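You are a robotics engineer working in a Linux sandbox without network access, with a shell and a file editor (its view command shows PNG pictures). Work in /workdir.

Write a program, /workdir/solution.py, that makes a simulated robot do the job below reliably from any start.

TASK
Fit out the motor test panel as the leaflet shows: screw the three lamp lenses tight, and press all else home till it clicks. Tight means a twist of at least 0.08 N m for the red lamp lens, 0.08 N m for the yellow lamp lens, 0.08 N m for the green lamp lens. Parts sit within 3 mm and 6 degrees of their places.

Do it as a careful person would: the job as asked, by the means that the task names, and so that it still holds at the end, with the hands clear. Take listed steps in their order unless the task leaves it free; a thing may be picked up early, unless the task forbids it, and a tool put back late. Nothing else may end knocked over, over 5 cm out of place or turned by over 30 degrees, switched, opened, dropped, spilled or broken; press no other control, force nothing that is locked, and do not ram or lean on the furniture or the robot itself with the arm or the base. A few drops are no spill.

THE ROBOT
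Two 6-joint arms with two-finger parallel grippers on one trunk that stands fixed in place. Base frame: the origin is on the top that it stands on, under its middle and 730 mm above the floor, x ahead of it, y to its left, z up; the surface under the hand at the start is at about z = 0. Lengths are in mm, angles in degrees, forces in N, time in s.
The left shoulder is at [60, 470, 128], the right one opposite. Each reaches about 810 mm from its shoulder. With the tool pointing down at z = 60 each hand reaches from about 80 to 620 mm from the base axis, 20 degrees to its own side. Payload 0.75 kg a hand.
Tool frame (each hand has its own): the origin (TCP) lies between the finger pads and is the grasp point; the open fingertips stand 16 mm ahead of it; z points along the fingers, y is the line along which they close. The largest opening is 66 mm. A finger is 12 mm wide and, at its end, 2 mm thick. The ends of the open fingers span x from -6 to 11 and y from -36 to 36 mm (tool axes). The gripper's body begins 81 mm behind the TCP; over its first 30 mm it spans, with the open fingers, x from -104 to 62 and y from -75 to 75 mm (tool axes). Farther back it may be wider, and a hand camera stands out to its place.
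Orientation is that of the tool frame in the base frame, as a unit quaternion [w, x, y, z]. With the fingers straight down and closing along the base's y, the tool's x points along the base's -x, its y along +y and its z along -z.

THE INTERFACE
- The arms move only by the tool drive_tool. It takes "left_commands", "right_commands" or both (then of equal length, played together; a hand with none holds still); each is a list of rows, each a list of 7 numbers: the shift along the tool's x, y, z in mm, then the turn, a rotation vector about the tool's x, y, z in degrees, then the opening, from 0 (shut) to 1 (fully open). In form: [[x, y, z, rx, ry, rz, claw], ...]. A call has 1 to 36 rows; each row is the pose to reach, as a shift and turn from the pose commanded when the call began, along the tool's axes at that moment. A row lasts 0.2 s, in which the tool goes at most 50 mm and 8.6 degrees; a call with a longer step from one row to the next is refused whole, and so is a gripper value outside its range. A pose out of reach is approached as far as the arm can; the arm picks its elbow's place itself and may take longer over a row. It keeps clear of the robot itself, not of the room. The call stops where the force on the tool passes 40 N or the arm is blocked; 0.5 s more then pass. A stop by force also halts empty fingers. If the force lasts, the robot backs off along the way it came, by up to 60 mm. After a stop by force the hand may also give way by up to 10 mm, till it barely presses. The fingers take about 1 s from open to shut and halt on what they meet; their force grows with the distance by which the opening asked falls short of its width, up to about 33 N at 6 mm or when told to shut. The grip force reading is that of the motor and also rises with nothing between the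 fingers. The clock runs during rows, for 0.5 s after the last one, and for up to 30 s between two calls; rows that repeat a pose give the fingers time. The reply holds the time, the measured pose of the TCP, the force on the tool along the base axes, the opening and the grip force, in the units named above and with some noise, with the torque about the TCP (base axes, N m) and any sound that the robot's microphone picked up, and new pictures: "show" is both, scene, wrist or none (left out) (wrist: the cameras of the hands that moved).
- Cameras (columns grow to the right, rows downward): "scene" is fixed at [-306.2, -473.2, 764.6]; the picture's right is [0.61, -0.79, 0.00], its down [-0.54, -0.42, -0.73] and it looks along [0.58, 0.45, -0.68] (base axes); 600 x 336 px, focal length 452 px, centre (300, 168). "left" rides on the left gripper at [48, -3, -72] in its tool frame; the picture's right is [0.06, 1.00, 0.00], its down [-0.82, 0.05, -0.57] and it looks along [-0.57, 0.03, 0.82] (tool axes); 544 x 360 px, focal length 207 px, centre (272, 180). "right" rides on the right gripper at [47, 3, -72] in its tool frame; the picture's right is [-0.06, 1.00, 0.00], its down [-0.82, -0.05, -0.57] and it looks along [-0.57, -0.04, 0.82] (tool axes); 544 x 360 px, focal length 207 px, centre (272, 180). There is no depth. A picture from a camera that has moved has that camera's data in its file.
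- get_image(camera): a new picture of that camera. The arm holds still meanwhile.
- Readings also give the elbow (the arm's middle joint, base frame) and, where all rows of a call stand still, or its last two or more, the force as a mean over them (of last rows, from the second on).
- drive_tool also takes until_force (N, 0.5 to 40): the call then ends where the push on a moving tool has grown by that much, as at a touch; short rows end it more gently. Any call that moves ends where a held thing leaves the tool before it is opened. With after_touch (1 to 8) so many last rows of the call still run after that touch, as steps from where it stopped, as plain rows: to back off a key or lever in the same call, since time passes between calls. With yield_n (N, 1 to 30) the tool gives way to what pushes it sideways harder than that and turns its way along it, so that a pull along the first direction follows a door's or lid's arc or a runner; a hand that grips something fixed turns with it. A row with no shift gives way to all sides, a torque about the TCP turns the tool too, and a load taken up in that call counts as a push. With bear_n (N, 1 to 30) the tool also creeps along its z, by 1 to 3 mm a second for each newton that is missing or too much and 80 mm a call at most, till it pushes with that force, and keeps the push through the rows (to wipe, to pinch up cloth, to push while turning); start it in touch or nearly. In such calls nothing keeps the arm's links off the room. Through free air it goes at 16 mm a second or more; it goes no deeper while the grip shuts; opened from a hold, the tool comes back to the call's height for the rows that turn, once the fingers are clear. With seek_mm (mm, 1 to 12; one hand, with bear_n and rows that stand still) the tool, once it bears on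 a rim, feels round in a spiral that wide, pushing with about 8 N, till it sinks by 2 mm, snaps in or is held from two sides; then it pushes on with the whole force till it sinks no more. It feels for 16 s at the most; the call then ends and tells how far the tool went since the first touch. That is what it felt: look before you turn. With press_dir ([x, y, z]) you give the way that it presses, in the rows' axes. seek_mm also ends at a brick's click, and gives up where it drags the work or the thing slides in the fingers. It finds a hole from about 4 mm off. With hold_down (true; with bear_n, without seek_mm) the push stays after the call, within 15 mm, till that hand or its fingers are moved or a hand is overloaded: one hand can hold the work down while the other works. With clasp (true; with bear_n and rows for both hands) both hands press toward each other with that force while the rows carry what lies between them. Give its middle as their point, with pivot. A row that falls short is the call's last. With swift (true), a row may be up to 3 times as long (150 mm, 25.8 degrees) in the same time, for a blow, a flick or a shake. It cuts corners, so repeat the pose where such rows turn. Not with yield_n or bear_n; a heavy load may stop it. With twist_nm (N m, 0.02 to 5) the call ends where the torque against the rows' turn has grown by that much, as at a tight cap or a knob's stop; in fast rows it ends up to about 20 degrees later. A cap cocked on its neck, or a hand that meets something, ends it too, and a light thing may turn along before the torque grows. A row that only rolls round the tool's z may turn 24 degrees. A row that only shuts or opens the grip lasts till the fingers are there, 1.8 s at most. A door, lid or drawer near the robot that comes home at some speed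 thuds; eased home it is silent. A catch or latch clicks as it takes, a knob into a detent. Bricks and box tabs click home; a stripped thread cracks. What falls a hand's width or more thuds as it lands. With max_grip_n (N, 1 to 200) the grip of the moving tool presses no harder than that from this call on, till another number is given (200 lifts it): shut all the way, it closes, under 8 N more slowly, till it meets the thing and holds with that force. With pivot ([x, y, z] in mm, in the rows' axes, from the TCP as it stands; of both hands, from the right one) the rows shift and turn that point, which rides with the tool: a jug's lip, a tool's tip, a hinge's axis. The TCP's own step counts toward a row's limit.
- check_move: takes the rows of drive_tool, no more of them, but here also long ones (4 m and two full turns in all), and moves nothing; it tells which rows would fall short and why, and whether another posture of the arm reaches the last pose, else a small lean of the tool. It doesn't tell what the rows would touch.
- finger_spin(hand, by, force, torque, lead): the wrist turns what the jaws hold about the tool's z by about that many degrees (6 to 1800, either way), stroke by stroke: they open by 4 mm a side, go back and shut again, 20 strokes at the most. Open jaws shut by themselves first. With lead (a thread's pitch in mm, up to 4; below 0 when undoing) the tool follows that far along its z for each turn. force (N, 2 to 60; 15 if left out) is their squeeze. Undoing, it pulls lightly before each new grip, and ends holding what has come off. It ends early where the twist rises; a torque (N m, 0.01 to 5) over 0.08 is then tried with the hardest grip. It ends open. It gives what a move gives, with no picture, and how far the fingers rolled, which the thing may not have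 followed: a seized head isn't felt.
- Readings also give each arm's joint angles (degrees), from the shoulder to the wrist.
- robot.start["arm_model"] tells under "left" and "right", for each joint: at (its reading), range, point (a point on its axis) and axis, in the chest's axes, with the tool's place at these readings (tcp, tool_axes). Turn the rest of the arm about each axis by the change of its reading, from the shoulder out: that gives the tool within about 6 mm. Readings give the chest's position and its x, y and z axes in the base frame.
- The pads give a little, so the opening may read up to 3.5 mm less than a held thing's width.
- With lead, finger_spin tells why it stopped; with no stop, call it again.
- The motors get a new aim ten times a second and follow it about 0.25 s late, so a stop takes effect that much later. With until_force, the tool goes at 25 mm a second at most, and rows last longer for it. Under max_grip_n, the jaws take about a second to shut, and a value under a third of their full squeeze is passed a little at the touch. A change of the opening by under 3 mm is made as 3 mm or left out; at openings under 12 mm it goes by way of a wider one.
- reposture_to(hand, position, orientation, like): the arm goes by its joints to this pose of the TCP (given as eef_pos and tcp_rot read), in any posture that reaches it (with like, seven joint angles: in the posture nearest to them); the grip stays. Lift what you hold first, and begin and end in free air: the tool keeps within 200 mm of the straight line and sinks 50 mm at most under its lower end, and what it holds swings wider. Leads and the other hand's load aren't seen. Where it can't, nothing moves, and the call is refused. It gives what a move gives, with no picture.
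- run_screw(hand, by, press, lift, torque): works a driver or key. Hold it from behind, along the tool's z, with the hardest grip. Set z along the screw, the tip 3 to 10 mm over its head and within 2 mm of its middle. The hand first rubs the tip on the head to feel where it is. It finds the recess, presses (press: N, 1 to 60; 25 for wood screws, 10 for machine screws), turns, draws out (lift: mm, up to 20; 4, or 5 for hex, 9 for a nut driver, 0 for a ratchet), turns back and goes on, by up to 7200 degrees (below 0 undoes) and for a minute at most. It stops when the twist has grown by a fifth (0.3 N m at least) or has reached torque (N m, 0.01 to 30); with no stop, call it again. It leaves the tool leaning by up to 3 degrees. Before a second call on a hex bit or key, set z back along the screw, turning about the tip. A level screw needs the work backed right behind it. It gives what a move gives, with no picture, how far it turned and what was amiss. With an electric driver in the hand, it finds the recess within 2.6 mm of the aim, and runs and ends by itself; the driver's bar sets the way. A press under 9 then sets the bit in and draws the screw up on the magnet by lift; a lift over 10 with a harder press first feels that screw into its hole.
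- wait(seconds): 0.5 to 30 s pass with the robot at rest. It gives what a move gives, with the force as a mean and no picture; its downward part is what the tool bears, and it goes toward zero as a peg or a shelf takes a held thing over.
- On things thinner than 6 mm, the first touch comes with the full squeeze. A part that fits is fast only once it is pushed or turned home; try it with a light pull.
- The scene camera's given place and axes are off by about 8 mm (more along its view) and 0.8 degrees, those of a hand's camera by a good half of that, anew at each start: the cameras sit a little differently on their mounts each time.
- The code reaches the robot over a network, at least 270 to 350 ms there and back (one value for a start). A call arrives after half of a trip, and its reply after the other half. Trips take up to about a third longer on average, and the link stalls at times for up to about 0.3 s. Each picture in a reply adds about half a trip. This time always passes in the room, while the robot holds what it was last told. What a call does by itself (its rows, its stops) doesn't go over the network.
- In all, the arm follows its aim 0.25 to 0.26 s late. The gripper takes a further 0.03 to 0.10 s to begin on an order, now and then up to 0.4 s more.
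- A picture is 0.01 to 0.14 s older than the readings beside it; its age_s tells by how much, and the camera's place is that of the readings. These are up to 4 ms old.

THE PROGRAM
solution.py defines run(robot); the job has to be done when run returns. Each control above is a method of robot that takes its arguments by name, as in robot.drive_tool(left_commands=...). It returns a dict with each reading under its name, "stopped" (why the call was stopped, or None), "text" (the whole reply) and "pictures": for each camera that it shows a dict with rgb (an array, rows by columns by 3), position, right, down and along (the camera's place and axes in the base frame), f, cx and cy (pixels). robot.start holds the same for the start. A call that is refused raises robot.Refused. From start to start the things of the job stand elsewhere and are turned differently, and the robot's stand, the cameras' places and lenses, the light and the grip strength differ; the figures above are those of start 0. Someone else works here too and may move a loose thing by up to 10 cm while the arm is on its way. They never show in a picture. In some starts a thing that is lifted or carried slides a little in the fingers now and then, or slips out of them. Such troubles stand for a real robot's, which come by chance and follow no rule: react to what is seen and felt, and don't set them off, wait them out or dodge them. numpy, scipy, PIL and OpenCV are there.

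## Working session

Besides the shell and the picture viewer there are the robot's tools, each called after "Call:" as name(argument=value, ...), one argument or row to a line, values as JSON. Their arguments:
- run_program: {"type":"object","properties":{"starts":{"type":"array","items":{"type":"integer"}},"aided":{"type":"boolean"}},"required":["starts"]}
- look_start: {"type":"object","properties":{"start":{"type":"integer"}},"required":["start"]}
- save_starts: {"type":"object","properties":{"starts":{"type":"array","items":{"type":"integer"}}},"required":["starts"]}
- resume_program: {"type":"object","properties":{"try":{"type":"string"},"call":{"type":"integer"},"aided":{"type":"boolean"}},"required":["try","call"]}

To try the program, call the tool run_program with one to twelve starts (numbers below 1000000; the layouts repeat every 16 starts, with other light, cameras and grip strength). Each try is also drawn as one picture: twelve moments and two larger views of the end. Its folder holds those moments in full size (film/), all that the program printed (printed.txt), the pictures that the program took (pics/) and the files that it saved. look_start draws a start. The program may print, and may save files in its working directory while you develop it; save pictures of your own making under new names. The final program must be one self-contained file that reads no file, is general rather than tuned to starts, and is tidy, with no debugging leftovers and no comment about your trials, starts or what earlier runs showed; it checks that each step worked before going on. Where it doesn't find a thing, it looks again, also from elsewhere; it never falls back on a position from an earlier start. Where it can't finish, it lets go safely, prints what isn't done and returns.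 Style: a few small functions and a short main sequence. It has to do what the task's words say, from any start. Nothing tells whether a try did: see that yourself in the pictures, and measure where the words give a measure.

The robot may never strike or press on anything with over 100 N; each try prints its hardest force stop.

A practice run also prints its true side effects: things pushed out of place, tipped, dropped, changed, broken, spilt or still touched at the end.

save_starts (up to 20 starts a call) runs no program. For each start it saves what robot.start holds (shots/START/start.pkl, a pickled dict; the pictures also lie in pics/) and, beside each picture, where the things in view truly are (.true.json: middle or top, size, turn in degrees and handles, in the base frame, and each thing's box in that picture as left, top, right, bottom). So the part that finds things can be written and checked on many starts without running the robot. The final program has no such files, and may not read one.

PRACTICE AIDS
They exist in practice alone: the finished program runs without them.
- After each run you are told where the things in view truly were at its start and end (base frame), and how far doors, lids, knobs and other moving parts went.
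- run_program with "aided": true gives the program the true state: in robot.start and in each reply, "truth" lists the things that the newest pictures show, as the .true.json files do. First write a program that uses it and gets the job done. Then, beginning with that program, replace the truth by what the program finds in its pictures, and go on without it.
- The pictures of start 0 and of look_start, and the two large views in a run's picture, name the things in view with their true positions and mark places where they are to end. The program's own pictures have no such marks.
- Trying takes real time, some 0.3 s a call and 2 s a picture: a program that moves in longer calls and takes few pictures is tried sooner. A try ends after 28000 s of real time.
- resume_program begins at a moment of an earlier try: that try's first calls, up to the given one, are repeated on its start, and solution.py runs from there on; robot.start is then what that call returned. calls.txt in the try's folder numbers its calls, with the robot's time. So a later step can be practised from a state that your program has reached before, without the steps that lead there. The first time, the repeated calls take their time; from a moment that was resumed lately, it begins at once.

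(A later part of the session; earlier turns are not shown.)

```bash
cd /workdir; ls; wc -l src/*.py; ls runs | tail -20
```

```text
_all.py
a1.py
a2.py
a3.py
a4.py
a5.py
a6.py
a7.py
a8.py
a9.py
base.py
build.sh
cache
calfits.pkl
calfits2.pkl
dev.py
dry
dry.py
dry2.py
dry_16.txt
dry_2.txt
dry_3.txt
dry_7.txt
e1.py
ed.py
fake.py
layouts
ld.py
mont.py
mounts.pkl
old
panelP.pkl
panelP2.pkl
partfits.pkl
pics
runs
shots
solution.py
src
start0
stiff.pkl
t1.py
t10.py
t11.py
t12.py
t13.py
t14.py
t2.py
t3.py
t4.py
t5.py
t6.py
t7.py
t8.py
t9.py
tab.py
top.txt
v
x1.py
x2.py
x3.py
x4.py
x5.py
   76 src/a_geom.py
   61 src/b_kin.py
   75 src/c_shape.py
  148 src/d_parts.py
  161 src/e_fit.py
  193 src/f_hand.py
   79 src/g_find.py
  120 src/h_world.py
  113 src/i_space.py
  115 src/j_plan.py
  186 src/k_look.py
  157 src/l_handle.py
  108 src/m_seat.py
  119 src/n_main.py
  102 src/y_rec.py
 1813 total
011_start58
011_start59
011_start60
011_start61
011_start62
011_start63
012_start57
012_start58
012_start62
012_start63
013_start64
013_start65
013_start66
013_start67
013_start68
013_start69
013_start70
013_start71
013_start78
013_start79
```

```bash
cd /workdir; cat src/a_geom.py src/b_kin.py src/c_shape.py src/d_parts.py
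```

```text
"""Fit out the motor test panel: find each part, stand it up if need be, and push or screw it home."""
import contextlib
import functools
import itertools

import cv2
import numpy as np
from scipy.optimize import least_squares
from scipy.spatial import ConvexHull
from scipy.spatial.transform import Rotation

cv2.setNumThreads(1)

# ---------------------------------------------------------------- poses (4 x 4 matrices; mm and degrees)
X, Y, Z = np.eye(3)
DOWN = np.diag([-1.0, 1.0, -1.0])


def rot(vector):
    return cv2.Rodrigues(np.radians(np.asarray(vector, float)))[0]


def rotvec(R):
    return np.degrees(Rotation.from_matrix(R[:3, :3]).as_rotvec())


def pose(R=np.eye(3), p=(0, 0, 0)):
    T = np.eye(4)
    T[:3, :3], T[:3, 3] = R, p
    return T


def inv(T):
    return pose(T[:3, :3].T, -T[:3, :3].T @ T[:3, 3])


def apply(T, points):
    return np.asarray(points, float) @ T[:3, :3].T + T[:3, 3]


def shifted(T, by):
    return pose(T[:3, :3], T[:3, 3] + by)


def step(x):
    """The pose made of the shift x[:3] and the rotation vector x[3:]."""
    return pose(rot(x[3:]), x[:3])


def unstep(T):
    return np.r_[T[:3, 3], rotvec(T)]


def squared(T):
    """The same pose, with the rounding errors taken out of its axes."""
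    u, _, v = np.linalg.svd(T[:3, :3])
    return pose(u @ v, T[:3, 3])


def between(A, B, share):
    return pose(A[:3, :3] @ rot(share * rotvec(inv(A) @ B)), A[:3, 3] + share * (B[:3, 3] - A[:3, 3]))


def unit(v):
    return v / (np.linalg.norm(v, axis=-1, keepdims=True) + 1e-12)


def angle(a, b):
    return np.degrees(np.arccos(np.clip(unit(a) @ unit(b), -1, 1)))


def pointing_down(p, yaw=0, lean=0):
    """A tool pose at p; a positive lean raises the camera's side of the hand."""
    return pose(rot(yaw * Z) @ DOWN @ rot(lean * Y), p)


# ---------------------------------------------------------------- the arms' joints
SIDE = {'left': 1, 'right': -1}
UPPER_ARM, FOREARM, HAND_LENGTH, ELBOW_BEND = 305.85, 300.0, 199.75, 11.23
JOINT_LOW, JOINT_HIGH = np.array([-150, -60, 14, -120, 14, -168]), np.array([150, 64, 168, 120, 121, 168])


def shoulder(side):
    return np.array([60.0, 470.0 * side, 128.0])


def turns(degrees, i, j):
    """Rotation matrices, one for each angle, that turn axis i toward axis j."""
    a = np.radians(degrees)
    R = np.zeros(np.shape(a) + (3, 3)) + np.eye(3)
    R[..., i, i] = R[..., j, j] = np.cos(a)
    R[..., j, i], R[..., i, j] = np.sin(a), -np.sin(a)
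    return R


def links(side, q):
    """Elbow, wrist and tool pose for joint angles q (one set or many)."""
    waist = turns(-side * q[..., 0], 0, 1)
    elbow = shoulder(side) + UPPER_ARM * (waist @ turns(q[..., 1] + ELBOW_BEND, 2, 0))[..., 2]
    forearm = waist @ turns(q[..., 1] + q[..., 2], 2, 0)
    wrist = elbow + FOREARM * forearm[..., 2]
    T = np.zeros(q.shape[:-1] + (4, 4)) + np.eye(4)
    T[..., :3, :3] = forearm @ turns(-side * q[..., 3], 0, 1) @ turns(q[..., 4], 2, 0) @ turns(-side * q[..., 5], 0, 1)
    T[..., :3, 3] = wrist + HAND_LENGTH * T[..., :3, 2]
    return elbow, wrist, T


def forward(side, q):
    return links(side, q)[2]


def inverse(side, T):
    """Joint angles for tool poses (one or many); out of reach the arm comes out stretched."""
    w = T[..., :3, 3] - HAND_LENGTH * T[..., :3, 2] - shoulder(side)
    out = np.hypot(w[..., 0], w[..., 1])
    far = np.clip(np.hypot(out, w[..., 2]), 20, UPPER_ARM + FOREARM - 0.01)
    waist = np.degrees(np.arctan2(w[..., 1], w[..., 0]))
    bend = np.degrees(np.arccos((far ** 2 - UPPER_ARM ** 2 - FOREARM ** 2) / (2 * UPPER_ARM * FOREARM)))
    upper = np.degrees(np.arctan2(out, w[..., 2]) - np.arccos((far ** 2 + UPPER_ARM ** 2 - FOREARM ** 2) / (2 * UPPER_ARM * far)))
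    W = turns(-upper - bend, 2, 0) @ turns(-waist, 0, 1) @ T[..., :3, :3]
    roll, pitch, spin = np.degrees([np.arctan2(W[..., 1, 2], W[..., 0, 2]), np.arccos(np.clip(W[..., 2, 2], -1, 1)),
                                    np.arctan2(W[..., 2, 1], -W[..., 2, 0])])
    return np.stack([-side * waist, upper - ELBOW_BEND, bend + ELBOW_BEND, -side * roll, pitch, -side * spin], -1)


def joint_room(q):
    """Degrees left to the nearest joint limit."""
    return np.minimum(q - JOINT_LOW, JOINT_HIGH - q).min(-1)


def jacobian(side, q):
    """Shift and turn of the tool, in base axes, for a degree of each joint."""
    T, moved = forward(side, q), forward(side, q + 0.01 * np.eye(6))
    spin = moved[:, :3, :3] @ T[:3, :3].T
    return np.c_[moved[:, :3, 3] - T[:3, 3], np.degrees(spin[:, [2, 0, 1], [1, 2, 0]])].T / 0.01


# ---------------------------------------------------------------- shapes, made of convex pieces
def box(low, high, round_by=0.0):
    """The corner points of a box; with round_by, of one whose edges are rounded."""
    low, high = np.array(low, float), np.array(high, float)
    signs = np.array(list(itertools.product((-1, 1), repeat=3)))
    ways = unit(np.array([w for w in itertools.product((0, 1), repeat=3) if any(w)], float)) if round_by else np.zeros((1, 3))
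    corners = (low + high) / 2 + signs * ((high - low) / 2 - round_by)
    return (corners[:, None] + round_by * signs[:, None] * ways).reshape(-1, 3)


def lathe(profile, at=(0, 0), sides=32):
    """Points of a body turned about z; profile lists (radius, z)."""
    a = np.arange(sides) * 2 * np.pi / sides
    return np.vstack([np.c_[at[0] + r * np.cos(a), at[1] + r * np.sin(a), np.full(sides, z)] for r, z in profile])


def block(middle, half, heights, round_by=0.1):
    """Points of a rectangle with rounded corners at each of the heights."""
    ring = lathe([(1, 0)], sides=12)[:, :2] @ rot(15 * Z)[:2, :2] / np.cos(np.radians(15))
    ring = round_by * ring + middle + np.sign(ring) * (np.array(half) - round_by)
    return np.vstack([np.c_[ring, np.full(12, z)] for z in heights])


class Piece:
    """A convex body, or a flat mark that shows toward `facing`. Its outline is looked for if it has a tint."""

    def __init__(self, points, tint=None, facing=None):
        self.points, self.tint, self.facing = np.asarray(points, float), tint, facing
        self.middle = (self.points.min(0) + self.points.max(0)) / 2
        self.radius = np.linalg.norm(self.points - self.middle, axis=1).max()
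        if facing is None:
            planes = ConvexHull(self.points).equations
            self.planes = planes[np.unique(planes.round(3), axis=0, return_index=True)[1]]

    def blocks(self, eye, points, grow):
        """Which points this piece, grown by so much, hides from the eye."""
        a = self.planes[:, :3] @ eye + self.planes[:, 3] - grow
        b = points @ self.planes[:, :3].T + self.planes[:, 3] - grow
        t = a / np.where(a == b, 1e-9, a - b)
        return np.where(a > 0, np.where(b < 0, t, 2), 0).max(1) < np.where((a <= 0) & (b > 0), t, 1).min(1)


class Shape(tuple):
    """The pieces of one rigid thing."""

    def __new__(cls, *pieces):
        return super().__new__(cls, pieces)

    def __init__(self, *pieces):
        self.solids = [k for k, piece in enumerate(self) if piece.facing is None]
        self.corners = np.vstack([self[k].points for k in self.solids])
        self.middle = (self.corners.min(0) + self.corners.max(0)) / 2
        self.tints = np.array([piece.tint or '' for piece in self])
        self.balls = np.array([[*self[k].middle, self[k].radius] for k in self.solids])

    def blocks(self, eye, points, grow, owners=-1):
        """Which points are hidden from the eye by a piece that is not their own."""
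        rays, to = unit(points - eye), self.balls[:, :3] - eye
        near = (to ** 2).sum(1)[:, None] - (to @ rays.T) ** 2 < (self.balls[:, 3:] + 2 * abs(grow)) ** 2
        hidden = np.zeros(len(points), bool)
        for i in np.flatnonzero(near.any(1)):
            asked = near[i] & ~hidden & (owners != self.solids[i])
            hidden[asked] = self[self.solids[i]].blocks(eye, points[asked], grow)
        return hidden


class Thing:
    def __init__(self, shape, T):
        self.shape, self.T = shape, T

    @property
    def middle(self):
        return apply(self.T, self.shape.middle)


# ---------------------------------------------------------------- the things of the job
def pins(places):
    return [Piece(lathe([(2, 0), (2, -8), (1, -9)], at, 8), 'brass') for at in places]


def holes(places, z):
    return [Piece(lathe([(2.15, z)], at, 12), 'dark', Z) for at in places]


# Panel and boards have their axes as seen from the robot: x away from it, y to the left, z up from the table.
PANEL_TOP, SOCKET_TOP, FUSE_BASE_TOP, LAMP_DISC_TOP = 33.1, 43.4, 38.6, 36.9
LINK_PLACES = [(0, -35), (0, -70), (0, -105)]
RELAY_PLACES = [(72, -35), (72, -100)]
FUSE_PLACES = [(0, 38), (0, 74), (0, 110)]
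LAMP_PLACES = [(-72, 75), (-72, 0), (-72, -75)]
RING_PLACES = [(72, 105), (72, 45)]
LINK_PINS, RELAY_PINS = np.array([(-9.5, 0), (9.5, 0)]), np.array([(9, 0), (-7, 9), (-7, -9)])
BOARD_TOP, NEST_TOP = 9.0, 20.0
NESTS, LINK_HOLDERS = [(60, -75), (-10, -75)], [(60, 85), (60, 45), (60, 5)]


def panel_shape():
    pieces = [Piece(box((-105.1, -140.1, 2.8), (105.1, 140.1, PANEL_TOP), 3.6), 'grey'),
              Piece(block(FUSE_PLACES[1], (28.9, 50.9), [PANEL_TOP, FUSE_BASE_TOP], 1), 'dark')]
    for at in LINK_PLACES:
        pieces += [Piece(block(at, (20, 11), [PANEL_TOP, SOCKET_TOP - 0.1], 2)),
                   Piece(block(at, (20, 11), [SOCKET_TOP - 0.1], 2), 'light', Z), *holes(LINK_PINS + at, SOCKET_TOP)]
    for at in RELAY_PLACES:
        pieces += [Piece(block(at, (19.9, 19.9), [PANEL_TOP, SOCKET_TOP], 2), 'dark'), *holes(RELAY_PINS + at, SOCKET_TOP + 0.1)]
    for _, y in FUSE_PLACES:
        pieces += [Piece(block((side * x, y), half, [FUSE_BASE_TOP, 49.6])) for side in (-1, 1) for x, half in ((20, (3.7, 9.9)), (27.5, (1.3, 4)))]
    for at in LAMP_PLACES:
        pieces += [Piece(lathe([(15, LAMP_DISC_TOP)], at), 'light', Z), Piece(lathe([(15, PANEL_TOP), (15, LAMP_DISC_TOP - 0.1)], at, 16)),
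                   Piece(lathe([(9.3, LAMP_DISC_TOP), (9.3, 42.7)], at, 16), 'brass'), Piece(lathe([(4, 42.7), (4, 51)], at, 8))]
    for at, r in zip(RING_PLACES, (21.35, 18.3)):
        pieces += [Piece(lathe([(r, 41.8)], at), 'light', Z), Piece(lathe([(r, PANEL_TOP), (r, 41.7)], at, 16))]
    return Shape(*pieces)


def board_shape(*fittings):
    return Shape(Piece(block((0, 0), (110, 115), [0, BOARD_TOP]), 'tan'), Piece(block((-98, 0), (9, 55), [BOARD_TOP + 0.1]), 'grey', Z), *fittings)


def capacitor_shape(r, height, band, band_tint, tint, top_tint):
    return Shape(Piece(lathe([(r + 0.1, z) for z in band]), band_tint), Piece(lathe([(r - 1.6, height + 0.2)]), top_tint, Z),
                 Piece(lathe([(r - 0.5, 0), (r, 0.7), (r, height - 0.7), (r - 0.5, height)]), tint))


def relay_shape(tint, *extras):
    return Shape(Piece(box((-16.9, -16.9, 5), (16.9, 16.9, 44), 1.8), tint), Piece(box((-16.8, -16.8, 0), (16.8, 16.8, 6.1), 0.8), 'dark'),
                 Piece(block((-11, 0), (4, 12.7), [44.5]), 'white', Z), Piece(box((-17.1, -14.1, 25.3), (-17, 14.1, 34.7)), 'grey', -X),
                 *pins(RELAY_PINS), *extras)


def lens_shape(tint):
    profile = [(12.5, 0), (13.4, 16.7), (12.9, 19), (11.6, 21.1), (9.45, 22.9), (6.7, 24.3), (3.5, 25.1), (0.7, 25.4)]
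    return Shape(Piece(lathe(profile, sides=24), tint), Piece(lathe([(9.6, -0.1)], sides=24), 'dark', -Z))


@functools.lru_cache(None)
def finger_shape(gap):
    """Both fingers in the tool's axes: the blade, whose outline is known well, and the bulge behind it."""
    blade = [(-1.4, -0.1, 16), (8.5, -0.1, 16), (-1.4, 1.75, 16), (8.5, 1.75, 16), (18.5, 23.9, -34), (18.5, 5.3, -34),
             (-32.85, 8.8, -70), (-32.85, 28.8, -70), (18.5, 23.9, -70)]
    bulge = [(x, y, z) for x, z, far in [(-20, -32, 24), (18, -32, 24), (27, -40, 33), (28, -60, 36), (20, -85, 36), (-20, -85, 36)]
             for y in (12, far)]
    return Shape(*[Piece((np.array(points) + gap / 2 * Y) * (1, side, 1), tint)
                   for side in (1, -1) for points, tint in ((blade, 'dark'), (bulge, None))])


PANEL = panel_shape()
FUSE_BOARD = board_shape(*[Piece(block((x, y), (4.5, 11), [BOARD_TOP, 23])) for x in (-25, -65) for y in (5, -40, -85)])
RELAY_BOARD = board_shape(*[Piece(block(at, (21, 21), [BOARD_TOP, NEST_TOP])) for at in NESTS],
                          *[Piece(block(at, (20, 11), [BOARD_TOP, NEST_TOP])) for at in LINK_HOLDERS],
                          *holes([pin + at for at in LINK_HOLDERS for pin in LINK_PINS], NEST_TOP + 0.1))
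LEAFLET = Shape(Piece([(x, y, z) for x, z in ((-96, 0), (50, 265), (96, 0)) for y in (-210, 210)], 'white'))
TRUNK = Shape(Piece(lathe([(60, 0), (60, 400)])),
              *[Piece(lathe([(r, 0), (r, top)], (60, y))) for y in (-470, 470) for r, top in ((116, 20), (106, 142), (78, 200))])

UPRIGHT, LYING, FLAT, OVERTURNED = np.eye(3), rot(90 * Y), rot(90 * X), rot(180 * X)
ROUND, HALF_TURN, KEYED = range(0, 360, 15), (0, 180), (0,)
ALONG_X, ALONG_Y, ALONG_Z = rot(-90 * Z) @ DOWN, DOWN, FLAT  # the line along which the fingers close
LEANS = [0, 20, -20, 35, -35, 40, -40, 45, -45, 50, -50, 55, -55, 70, -70, 90, -90]


def grips(R, width, heights, leans, depths, cost=0.0):
    """Ways to hold a part, as (tool pose in its axes, width, cost). The tool is turned by R and then leans. Its pads
    close on the point of the part's axis at one of the heights, which lies so deep behind the fingertips."""
    found = []
    for (i, height), lean, depth, roll in itertools.product(enumerate(heights), leans, depths, (0, 180)):
        turned, pad = R @ rot(lean * Y) @ rot(roll * Z), (3.5 * min(1, 6 / depth), 0, 16 - depth)
        found.append((pose(turned, height * Z - turned @ pad), width, cost + 0.1 * i + 0.6 * (1 - depth / max(depths)) ** 2))
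    return found


class Kind:
    """A sort of part. Its first piece has the tint by which it is spotted. It may be found in any of the attitudes, and
    put down in the rests or on the stands. Its entry is how high over its seat it is when it first meets the socket."""

    def __init__(self, name, shape, spins, attitudes, rests, holds, seats, entry, stands=()):
        self.name, self.shape, self.attitudes, self.rests, self.entry = name, shape, attitudes, rests, entry
        self.spins = np.array([pose(rot(spin * Z)) for spin in spins])
        self.round, self.patch = len(spins) > 2, np.prod(np.sort(np.ptp(shape[0].points, axis=0))[[0, 2]])
        self.grips, self.widths, self.grip_costs = map(np.array, zip(*holds))
        self.seats, self.stands = seats, [pose(p=(*at, NEST_TOP)) for at in stands]


def seats_at(places, z, R=UPRIGHT):
    return [pose(R, (*at, z)) for at in places]


def capacitor(name, shape, place):
    width, _, height = np.ptp(shape.corners, axis=0)
    holds = grips(ALONG_Y, width, height * np.array([0.6, 0.45, 0.75]), LEANS + [180, 135, -135], (14, 10, 6))
    holds += grips(ALONG_Z, height, [height / 2], [0], (8, 4), 2)
    return Kind(name, shape, ROUND, [LYING, UPRIGHT, OVERTURNED], [UPRIGHT, LYING], holds, seats_at([place], PANEL_TOP), 8.7)


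def relay(name, shape, place):
    sides = [LYING @ rot(turn * Z) for turn in (0, 90, 180, 270)]
    holds = [grip for closing in (ALONG_X, ALONG_Y) for grip in grips(closing, 34, (25, 18, 33), LEANS, (14, 8))]
    return Kind(name, shape, KEYED, sides + [UPRIGHT], sides, holds, seats_at([place], SOCKET_TOP), 9, NESTS)


def lens(tint, place):
    holds = grips(ALONG_Y, 27, (12, 15, 9), LEANS + [180, 135, -135, 130, -130, 140, -140], (8, 5, 3))
    return Kind(tint + ' lamp lens', lens_shape(tint), ROUND, [UPRIGHT, LYING, OVERTURNED], [UPRIGHT, LYING], holds, seats_at([place], LAMP_DISC_TOP), 5.8)


BLACK_CAPACITOR = capacitor('black capacitor', capacitor_shape(17.8, 59.6, (26.7, 45.1), 'yellow', 'dark', 'light'), RING_PLACES[0])
WHITE_CAPACITOR = capacitor('white capacitor', capacitor_shape(15, 51.7, (23.6, 38.1), 'blue', 'white', None), RING_PLACES[1])
RELAY = relay('orange relay', relay_shape('orange'), RELAY_PLACES[0])
TIMER = relay('blue timer', relay_shape('blue', Piece(lathe([(7.2, 44), (7.2, 47.9)], (5, 0), 16), 'dark')), RELAY_PLACES[1])
FUSE = Kind('fuse', Shape(*[Piece(lathe([(6.7, -z), (6.7, z)], sides=16), tint) for z, tint in ((3.5, 'red'), (16, 'white'), (25.3, 'grey'))]),
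            ROUND, [LYING], [LYING],
            grips(ALONG_Y, 13.5, (0, 6, -6, 12, -12), (90, 70, 110, 50, 130), (5.5, 4, 2.5)) + grips(ALONG_Z, 51, [0], [0], (5, 3), 1),
            seats_at(FUSE_PLACES, FUSE_BASE_TOP + 9.4, LYING), 8.6)
COVER = Kind('fuse cover', Shape(Piece(box((-6.5, -20, 27), (6.5, 20, 43.2), 2), 'dark'), Piece(box((-32.2, -54.1, 0), (32.2, 54.1, 28)), 'grey')),
             HALF_TURN, [UPRIGHT], [UPRIGHT], grips(ALONG_X, 13, [37], (0, 20, -20, 35, -35), [6]), seats_at(FUSE_PLACES[1:2], PANEL_TOP), 5.5)
LINK = Kind('link plug', Shape(Piece(box((-15.7, -6.5, 0), (15.7, 6.5, 19.3), 1.2), 'red'), *pins(LINK_PINS)), HALF_TURN,
            [FLAT, UPRIGHT, LYING, OVERTURNED], [FLAT],
            grips(ALONG_X, 31.5, (10, 13), LEANS + [180, 135, -135], (7, 4.5, 3, 1)) + grips(ALONG_Y, 13, [10], LEANS, (7, 4.5), 0.3)
            + grips(ALONG_Z, 19.3, [9.7], (0, 20, -20, 180, 160, -160), (3, 1), 1),
            seats_at(LINK_PLACES, SOCKET_TOP), 9)
LENSES = [lens(tint, place) for tint, place in zip(('red', 'yellow', 'green'), LAMP_PLACES)]
LEAFLET_ORDER = [BLACK_CAPACITOR, WHITE_CAPACITOR, RELAY, TIMER, FUSE, COVER, LINK, *LENSES]
```

```bash
cd /workdir; cat src/e_fit.py src/f_hand.py
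```

```text
# ---------------------------------------------------------------- fitting shapes to the edges in pictures
TINTS = {
    'red': (0.04, 0.30, lambda r, g, b: r - g - np.maximum(g - b, 0)),
    'orange': (0.07, 0.18, lambda r, g, b: np.minimum(r - g, g - b)),
    'yellow': (0.06, 0.18, lambda r, g, b: np.minimum(r, g) - b - 0.6 * np.maximum(r - g, 0)),
    'green': (0.04, 0.18, lambda r, g, b: g - np.maximum(r, b)),
    'blue': (0.0, 0.12, lambda r, g, b: b - np.maximum(r, g)),
    'brass': (0.06, 0.26, lambda r, g, b: (r + g) / 2 - b),
    'tan': (-0.02, 0.10, lambda r, g, b: r - b)}


def tint_level(tint, rgb):
    """A number that is higher inside a piece of this tint than around it."""
    r, g, b = rgb[..., 0], rgb[..., 1], rgb[..., 2]
    total = r + g + b + 24
    if tint in TINTS:
        low, high, chroma = TINTS[tint]
        return np.clip((chroma(r, g, b) / total - low) / (high - low), 0, 1)
    if tint in ('dark', 'light'):
        return np.log(total / 300) * (0.8 if tint == 'light' else -0.8)
    least = np.minimum(np.minimum(r, g), b)
    colour = (np.maximum(np.maximum(r, g), b) - least) / total
    return 1 - 7 * colour if tint == 'grey' else np.log((least + 8) / 100) - 3 * colour


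class View:
    """A picture, the camera's pose, and the things of the hand that stand in the way."""

    def __init__(self, picture, T, in_hand=(), balance=1.0):
        self.picture, self.T, self.in_hand, self.levels = picture, T, list(in_hand), {}
        self.rgb, self.balance = np.asarray(picture['rgb'], np.float32), np.float32(balance)
        self.f, self.centre = picture['f'], np.array([picture['cx'], picture['cy']]) - 0.5

    def project(self, points):
        """Pixels and depths of points that are given in the camera's axes."""
        return points[..., :2] / np.maximum(points[..., 2:], 1) * self.f + self.centre, points[..., 2]

    def pixels(self, points):
        return self.project(apply(inv(self.T), points))

    def holds(self, uv, margin=0):
        return ((uv > margin) & (uv < np.array(self.rgb.shape[1::-1]) - 1 - margin)).all(-1)

    def colours(self, uv, tint=None):
        """The colours at a table of pixels, or the smoothed level of one tint."""
        if tint and tint not in self.levels:
            self.levels[tint] = cv2.GaussianBlur(tint_level(tint, self.rgb * self.balance), (0, 0), 1.0)
        found = cv2.remap(self.levels[tint] if tint else self.rgb, uv.astype(np.float32), None, cv2.INTER_LINEAR, borderMode=cv2.BORDER_REPLICATE)
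        return found if tint else found * self.balance

    def hidden(self, points, others=(), grow=1.5):
        """Which points are behind the hand or behind one of the other things."""
        out = np.zeros(len(points), bool)
        for thing in [*self.in_hand, *others]:
            back = inv(thing.T)
            out |= thing.shape.blocks(apply(back, self.T[:3, 3]), apply(back, points), grow)
        return out

    def shows(self, points, others=()):
        return self.holds(self.pixels(points)[0], 3) & ~self.hidden(points, others)


def outline(shape, T, view, others=(), spacing=3.0, grow=1.5):
    """Points on the visible outlines of a shape, their outward normals in the picture, and where they come from."""
    to_camera = inv(view.T) @ T
    eye = inv(to_camera)[:3, 3]
    found = []
    for k, piece in enumerate(shape):
        if piece.tint is None or (piece.facing is not None and unit(eye - piece.middle) @ piece.facing < 0.2):
            continue
        uv, depth = view.project(apply(to_camera, piece.points))
        front = np.flatnonzero(depth > 5)
        if len(front) < 3:
            continue
        a = front[cv2.convexHull(uv[front].astype(np.float32), returnPoints=False)[:, 0]]
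        b = np.roll(a, -1)
        along = uv[b] - uv[a]
        run = np.r_[0, np.cumsum(np.minimum(np.linalg.norm(along, axis=1), 300))]
        at = np.arange(0.5, int(np.clip(run[-1] / spacing, 8, 400))) * run[-1] / int(np.clip(run[-1] / spacing, 8, 400))
        i = np.minimum(np.searchsorted(run, at, 'right') - 1, len(a) - 1)
        w = (at - run[i]) / (run[i + 1] - run[i] + 1e-9)
        points = piece.points[a[i]] + w[:, None] * (piece.points[b[i]] - piece.points[a[i]])
        found.append(np.c_[points, unit(along[i]) @ [[0, -1], [1, 0]], np.full(len(i), k), a[i], b[i], w])
    found = np.vstack(found) if found else np.zeros((0, 9))
    found = found[view.holds(view.project(apply(to_camera, found[:, :3]))[0], 3)]
    found = found[~shape.blocks(eye, found[:, :3], -0.25, found[:, 5])]
    return found[~view.hidden(apply(T, found[:, :3]), others, grow)]


def find_edges(shape, samples, uv, view, reach):
    """For each outline point: how far out along its normal the picture's edge lies, and how clear that edge is."""
    t = np.arange(-reach - 2.5, reach + 2.6, 0.5)
    rgb = view.colours(uv[:, None] + t[:, None] * samples[:, None, 3:5])
    tints = shape.tints[samples[:, 5].astype(int)]
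    level = np.zeros(rgb.shape[:2])
    for tint in set(tints):
        level[tints == tint] = tint_level(tint, rgb[tints == tint])
    drop = (level[:, :-6] + level[:, 1:-5] - level[:, 5:-1] - level[:, 6:])[:, 2:-2] / 2
    best = np.argmax(np.sqrt(np.clip(drop, 0, 1)) * (1 - 0.5 * (t[5:-5] / (reach + 1)) ** 2), 1)
    rows = np.arange(len(uv))[:, None]
    near = rgb[rows, best[:, None] + np.arange(1, 10)]
    slope = np.einsum('nsc,nc->ns', near[:, :-1] - near[:, 1:], unit(near[:, 1] - near[:, -2]))
    slope = np.maximum(slope - 0.25 * slope.max(1, keepdims=True), 0) + 1e-6
    fine = slope @ np.arange(-1.75, 2, 0.5) / slope.sum(1)
    return t[5 + best] + fine, np.clip((drop[rows[:, 0], best] - 0.06) / 0.25, 0, 1)


class Fit:
    """A fitted pose; `match` is the share of its outline that lies on edges, `known` its information matrix."""

    def __init__(self, T, match=0.0, count=0, known=np.zeros((6, 6))):
        self.T, self.match, self.count, self.known = T, match, count, known
        self.score = (match - 0.4) * count


def fit(shape, T, views, spread, frame=None, reaches=(8, 5, 3, 2, 2), others=(), spacing=3.0, grow=1.5, expected=None):
    """Move a shape onto the edges in the views. It may stray from the expected pose by about `spread` in `frame`."""
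    expected = T if expected is None else expected
    frame = pose(p=expected[:3, 3]) if frame is None else frame
    prior = np.diag(1 / np.asarray(spread, float) ** 2)
    for reach in reaches:
        rows, gaps, clear = [], [], []
        for view in views:
            samples = outline(shape, T, view, others, spacing, grow)
            if not len(samples):
                continue
            world = apply(T, samples[:, :3])
            uv, depth = view.pixels(world)
            gap, sure = find_edges(shape, samples, uv, view, reach)
            normal = np.c_[samples[:, 3:5], -((uv - view.centre) * samples[:, 3:5]).sum(1) / view.f] * (view.f / depth)[:, None]
            normal = normal @ view.T[:3, :3].T @ frame[:3, :3]
            rows.append(np.c_[normal, np.radians(np.cross(apply(inv(frame), world), normal))])
            gaps.append(gap)
            clear.append(sure)
        if sum(map(len, gaps)) < 6:
            return Fit(T)
        J, gap, clear = np.vstack(rows), np.concatenate(gaps), np.concatenate(clear)
        strayed, x = unstep(inv(frame) @ T @ inv(expected) @ frame), np.zeros(6)
        for width in reach * np.array([0.6, 0.4, 0.25, 0.25]):
            weight = clear / (1 + ((gap - J @ x) / width) ** 2) ** 2 / (0.35 * reach) ** 2
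            known = J.T @ (J * weight[:, None])
            x = np.linalg.solve(known + prior, J.T @ (weight * gap) - prior @ strayed)
        T = squared(frame @ step(x) @ inv(frame) @ T)
    return Fit(T, np.mean(np.minimum(2 * clear, 1) * np.exp(-(gap - J @ x) ** 2 / 1.5)), len(gap), known)


def slide(shape, T, views, reach, others=(), spacing=3.0, steps=6):
    """The level shift of a shape that puts most of its outline on edges: the score and the shifted pose."""
    shifts = np.linspace(-reach, reach, 2 * steps + 1)
    shifts = np.array(list(itertools.product(shifts, shifts, [0])))
    score = np.zeros(len(shifts))
    for view in views:
        samples = outline(shape, T, view, others, spacing)
        uv = view.project(apply(inv(view.T) @ T, samples[:, :3])[:, None] + shifts @ view.T[:3, :3])[0]
        tints = shape.tints[samples[:, 5].astype(int)]
        for tint in set(tints):
            at, out = uv[tints == tint], 2 * samples[tints == tint, None, 3:5]
            score += (np.clip((view.colours(at - out, tint) - view.colours(at + out, tint)) / 0.3, -1, 1) - 0.25).sum(0)
    return score.max(), shifted(T, shifts[score.argmax()])


# ---------------------------------------------------------------- a hand: where it truly is, and how it is moved
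FULL_GAP = 66.0
# The readings are off by six joint offsets and by a shift and turn of the arm about its shoulder.
USUAL_ERRORS = np.array([0, 0.2, 0, 0, 0.15, 0, 0, 0, 0.4, 0, -0.3, 0])
ERROR_SPREAD = np.array([0.6, 0.5, 0.5, 2.6, 1.7, 2.8, 6, 4, 1.5, 0.3, 0.4, 0.4])
STIFFNESS = np.radians([43, 265, 227, 78, 37, 10.4])  # N m for a degree that a joint is held off its command


class Trouble(Exception):
    """A step did not work out."""


def sag_and_friction(q):
    """For each joint, in degrees: how far the arm's weight bends it, and how far it trails a moving command."""
    s, c = np.sin(np.radians(q)), np.cos(np.radians(q))
    fore_s, fore_c = np.sin(np.radians(q[1] + q[2])), np.cos(np.radians(q[1] + q[2]))
    reach = (UPPER_ARM * np.sin(np.radians(q[1] + ELBOW_BEND)) + FOREARM * fore_s + 100 * (fore_s * c[4] + fore_c * s[4] * c[3])) / 500
    sag = [0, 1.62 * reach - 0.19, 0.36, -0.41 * fore_s * s[3] * s[4], 0.33 * (fore_s * c[3] * c[4] + fore_c * s[4]), -0.07]
    return np.array(sag), np.array([0.17, 0.35 + 0.79 * abs(reach), 0.44, 0.13, 0.19, 0.28])


def pose_gap(A, B):
    """Shift and turn from pose A to pose B, in base axes."""
    return np.r_[B[:3, 3] - A[:3, 3], rotvec(B[:3, :3] @ A[:3, :3].T)]


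class Hand:
    def __init__(self, robot, name):
        self.robot, self.name, self.side = robot, name, SIDE[name]
        self.errors, self.balance = USUAL_ERRORS, np.ones(3)
        self.claw, self.load, self.clicked, self.shunned = 1.0, None, False, []
        self.read(robot.start)
        self.lose_aim()
        self.goal = self.q
        picture = robot.start['pictures'][name]
        camera = squared(pose(np.array([picture['right'], picture['down'], picture['along']]).T, picture['position']))
        self.mount = inv(forward(self.side, self.q)) @ camera

    def read(self, reply):
        """Take in a reply. The joint angles come rounded, so the pose reading refines them."""
        self.reply, self.gap = reply, reply[self.name + '_finger_gap']
        self.force = np.array(reply[self.name + '_contact_force'])
        heard = str(reply.get('heard'))
        self.clicked = (self.clicked or 'snap' in heard or 'click' in heard) and 'pop' not in heard
        q = np.array(reply[self.name + '_joint angles'])[[0, 1, 3, 4, 5, 6]]
        T = pose(Rotation.from_quat(np.roll(reply[self.name + '_tcp_rot'], -1)).as_matrix(), reply[self.name + '_eef_pos'])
        weights = np.array([10, 10, 10, 15, 15, 15])
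        J = jacobian(self.side, q) * weights[:, None]
        self.q = q + np.linalg.solve(J.T @ J + np.eye(6) / 0.035 ** 2, J.T @ (weights * pose_gap(forward(self.side, q), T)))

    def stand(self, errors):
        return pose(p=shoulder(self.side)) @ step(errors[6:]) @ pose(p=-shoulder(self.side))

    def tool(self, q, errors=None):
        """The tool's true pose at these joint readings."""
        errors = self.errors if errors is None else errors
        return self.stand(errors) @ forward(self.side, q + errors[:6])

    def joints(self, T):
        return inverse(self.side, inv(self.stand(self.errors)) @ T) - self.errors[:6]

    @property
    def T(self):
        return self.tool(self.q)

    def find_mount(self, views):
        """Find how the camera truly sits on the hand, from where the fingers show in its pictures."""
        bare, fingers = [View(view.picture, self.mount) for view in views], finger_shape(round(views[0].gap))
        tries = [fit(fingers, pose(p=self.mount[:3, :3] @ (a, b, 0)), bare, (3, 3, 6, 0.3, 0.3, 0.3), self.mount, (16, 12, 8, 5, 3, 2),
                     spacing=8, expected=np.eye(4)) for a, b in ((0, 0), (4, 4), (4, -4), (-4, 4), (-4, -4))]
        self.mount = inv(max(tries, key=lambda found: found.match).T) @ self.mount

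    def view(self, picture, q, gap):
        tool = self.tool(q)
        view = View(picture, tool @ self.mount, [Thing(finger_shape(round(gap)), tool)], self.balance)
        view.hand, view.q, view.gap = self, q, gap
        return view

    def renewed(self, view):
        """An earlier view, placed by what is now known about the arm."""
        return self.view(view.picture, view.q, view.gap)

    def look(self):
        """The view from here: the picture that came with the last move, or else a new one."""
        pictures = self.reply.pop('pictures', None) or self.robot.get_image(camera=self.name)['pictures']
        return self.view(pictures[self.name], self.q, self.gap)

    def lose_aim(self):
        """Rows count from the last command. At the start and after a stop that can only be guessed."""
        self.aim, self.aim_known = forward(self.side, self.q - sag_and_friction(self.q)[0]), False

    def anchor(self):
        """Make the last command a known one, by sending the arm to where it is."""
        self.lose_aim()
        turn = np.roll(Rotation.from_matrix(self.aim[:3, :3]).as_quat(), 1)
        with contextlib.suppress(self.robot.Refused):
            self.read(self.robot.reposture_to(hand=self.name, position=self.aim[:3, 3].tolist(), orientation=turn.tolist(),
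                                              like=list(self.reply[self.name + '_joint angles'])))
            self.aim_known = not self.reply['stopped']

    def play(self, poses, show='none'):
        """Command poses as rows, in as many calls as that takes. Returns why the robot stopped, if it did."""
        while poses:
            rows = [[*unstep(inv(self.aim) @ T).tolist(), self.claw] for T in poses[:36]]
            count = next((k for k, row in enumerate(rows) if np.linalg.norm(row[3:6]) > 166), len(rows))
            count = count if count == len(poses) else max(1, min(count, len(poses) - 5))
            self.read(self.robot.drive_tool(**{self.name + '_commands': rows[:count]}, show=show if count == len(poses) else 'none'))
            self.aim, poses = poses[count - 1], poses[count:]
            if self.reply['stopped'] or 'out of reach' in self.reply['text']:
                self.lose_aim()
                return self.reply['stopped'] or 'a pose is out of reach'

    def send(self, commands, show='none'):
        """Play joint commands, with rows between them where they lie too far apart."""
        poses = []
        for last, T in itertools.pairwise([self.aim, *forward(self.side, np.array(commands))]):
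            gap = pose_gap(last, T)
            count = int(max(np.linalg.norm(gap[:3]) / 49, np.linalg.norm(gap[3:]) / 8.4)) + 1
            poses += [between(last, T, (k + 1) / count) for k in range(count)]
        return self.play(poses, show)

    def roll(self, by, stride=16):
        """Turn the hand about its own axis, clockwise as seen from behind. Returns the twist that resists it then:
        the mean of the torque reading and of what the wrist's lag tells."""
        stopped = self.play([self.aim @ pose(rot(turn * Z)) for turn in np.linspace(0, by, int(abs(by) / stride) + 2)[1:]])
        if stopped:
            raise Trouble(f'the {self.name} hand was stopped: {stopped}')
        lag = self.side * (self.q - inverse(self.side, self.aim))[5] - sag_and_friction(self.q)[1][5]
        return (lag * STIFFNESS[5] - self.T[:3, 2] @ self.reply[self.name + '_torque']) / 2

    def fly(self, route, gap=None, show='none'):
        """Move through free air."""
        if not self.aim_known:
            self.anchor()
        self.goal = route[-1]
        self.drive(route, 200, gap, show)

    def drive(self, route, speed, gap=None, show='none'):
        """Pass through joint positions, leading each joint by its sag and friction, and come to rest without strain."""
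        self.claw = self.claw if gap is None else float(np.clip(gap / FULL_GAP, 0, 1))
        commands = []
        for a, b in zip([self.q, *route], route):
            moves = [pose_gap(*pair) for pair in itertools.pairwise(forward(self.side, np.linspace(a, b, 7)))]
            count = int(max(np.linalg.norm(moves, axis=1).sum() / speed * 5, np.linalg.norm(np.array(moves)[:, 3:], axis=1).sum() / 7.4)) + 1
            for q in np.linspace(a, b, count + 1)[1:]:
                sag, friction = sag_and_friction(q)
                commands.append(q - sag + friction * np.clip((b - a) / 0.05, -1, 1))
        stopped = self.send(commands + commands[-1:] * 2 + [q - sag], show)
        if stopped:
            raise Trouble(f'the {self.name} hand was stopped: {stopped}')

    def line(self, T, speed=100, **options):
        """Go straight to a pose."""
        count = int(np.linalg.norm(pose_gap(self.T, T)) / (speed / 5.2)) + 1
        self.drive([self.joints(between(self.T, T, (k + 1) / count)) for k in range(count)], speed, **options)

    def push(self, T, force, through=None, circle=0):
        """Push straight down through a point, at the hand's present height over T; with circle, feel round meanwhile.
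        The joints are springs, so each is commanded past its place by as much as its share of the load bends it."""
        T = shifted(T, (self.T[2, 3] - T[2, 3]) * Z)
        q = self.joints(T)
        J, (sag, friction) = jacobian(self.side, q), sag_and_friction(q)
        lever = np.zeros(3) if through is None else through - T[:3, 3]
        bend = J.T @ np.r_[np.degrees(-Z), np.cross(lever, -Z)] * force / 1000 / STIFFNESS
        bend += 0.6 * friction * np.clip(np.linalg.solve(J, np.r_[-Z, 0, 0, 0]) / 0.05, -1, 1) * min(force / 3, 1)
        now = inverse(self.side, self.aim)
        commands = list(np.linspace(now, q - sag + bend, 2 + int(np.abs(q - sag + bend - now).max() / 0.8))[1:])
        for turn in np.radians(np.arange(0, 721, 45) if circle else []):
            out, on = (np.linalg.solve(J, np.r_[np.cos(a), np.sin(a), 0, 0, 0, 0]) for a in (turn, turn + 1.2))
            commands.append(q - sag + bend + circle * min(1, 0.4 + turn / 8) * out + friction * (1, 0.5, 0.5, 1, 1, 1) * np.clip(on / 0.1, -1, 1))
        return self.send(commands + [q - sag + bend] * 3)

    def settle(self, T, within, tries=5):
        """Correct small misses until the tool is this close to its place, seen from above."""
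        for _ in range(tries):
            if np.linalg.norm(pose_gap(self.T, T)[:3] * (1, 1, 0.4)) < within:
                return
            self.line(T)

    def set_gap(self, gap, squeeze=200):
        """Move the fingers alone."""
        self.claw = float(np.clip(gap / FULL_GAP, 0, 1))
        self.read(self.robot.drive_tool(**{self.name + '_commands': [[0, 0, 0, 0, 0, 0, self.claw]] * 2}, max_grip_n=squeeze))

    def setbacks_near(self, qs):
        """For each joint position, how often something went wrong close to it."""
        return sum(np.abs(qs - q).max(-1) < 15 for q in self.shunned)

    def holds(self, width):
        """Whether the shut fingers stand as far apart as on a thing of this width."""
        return width - 5 < self.gap < width + 3
```

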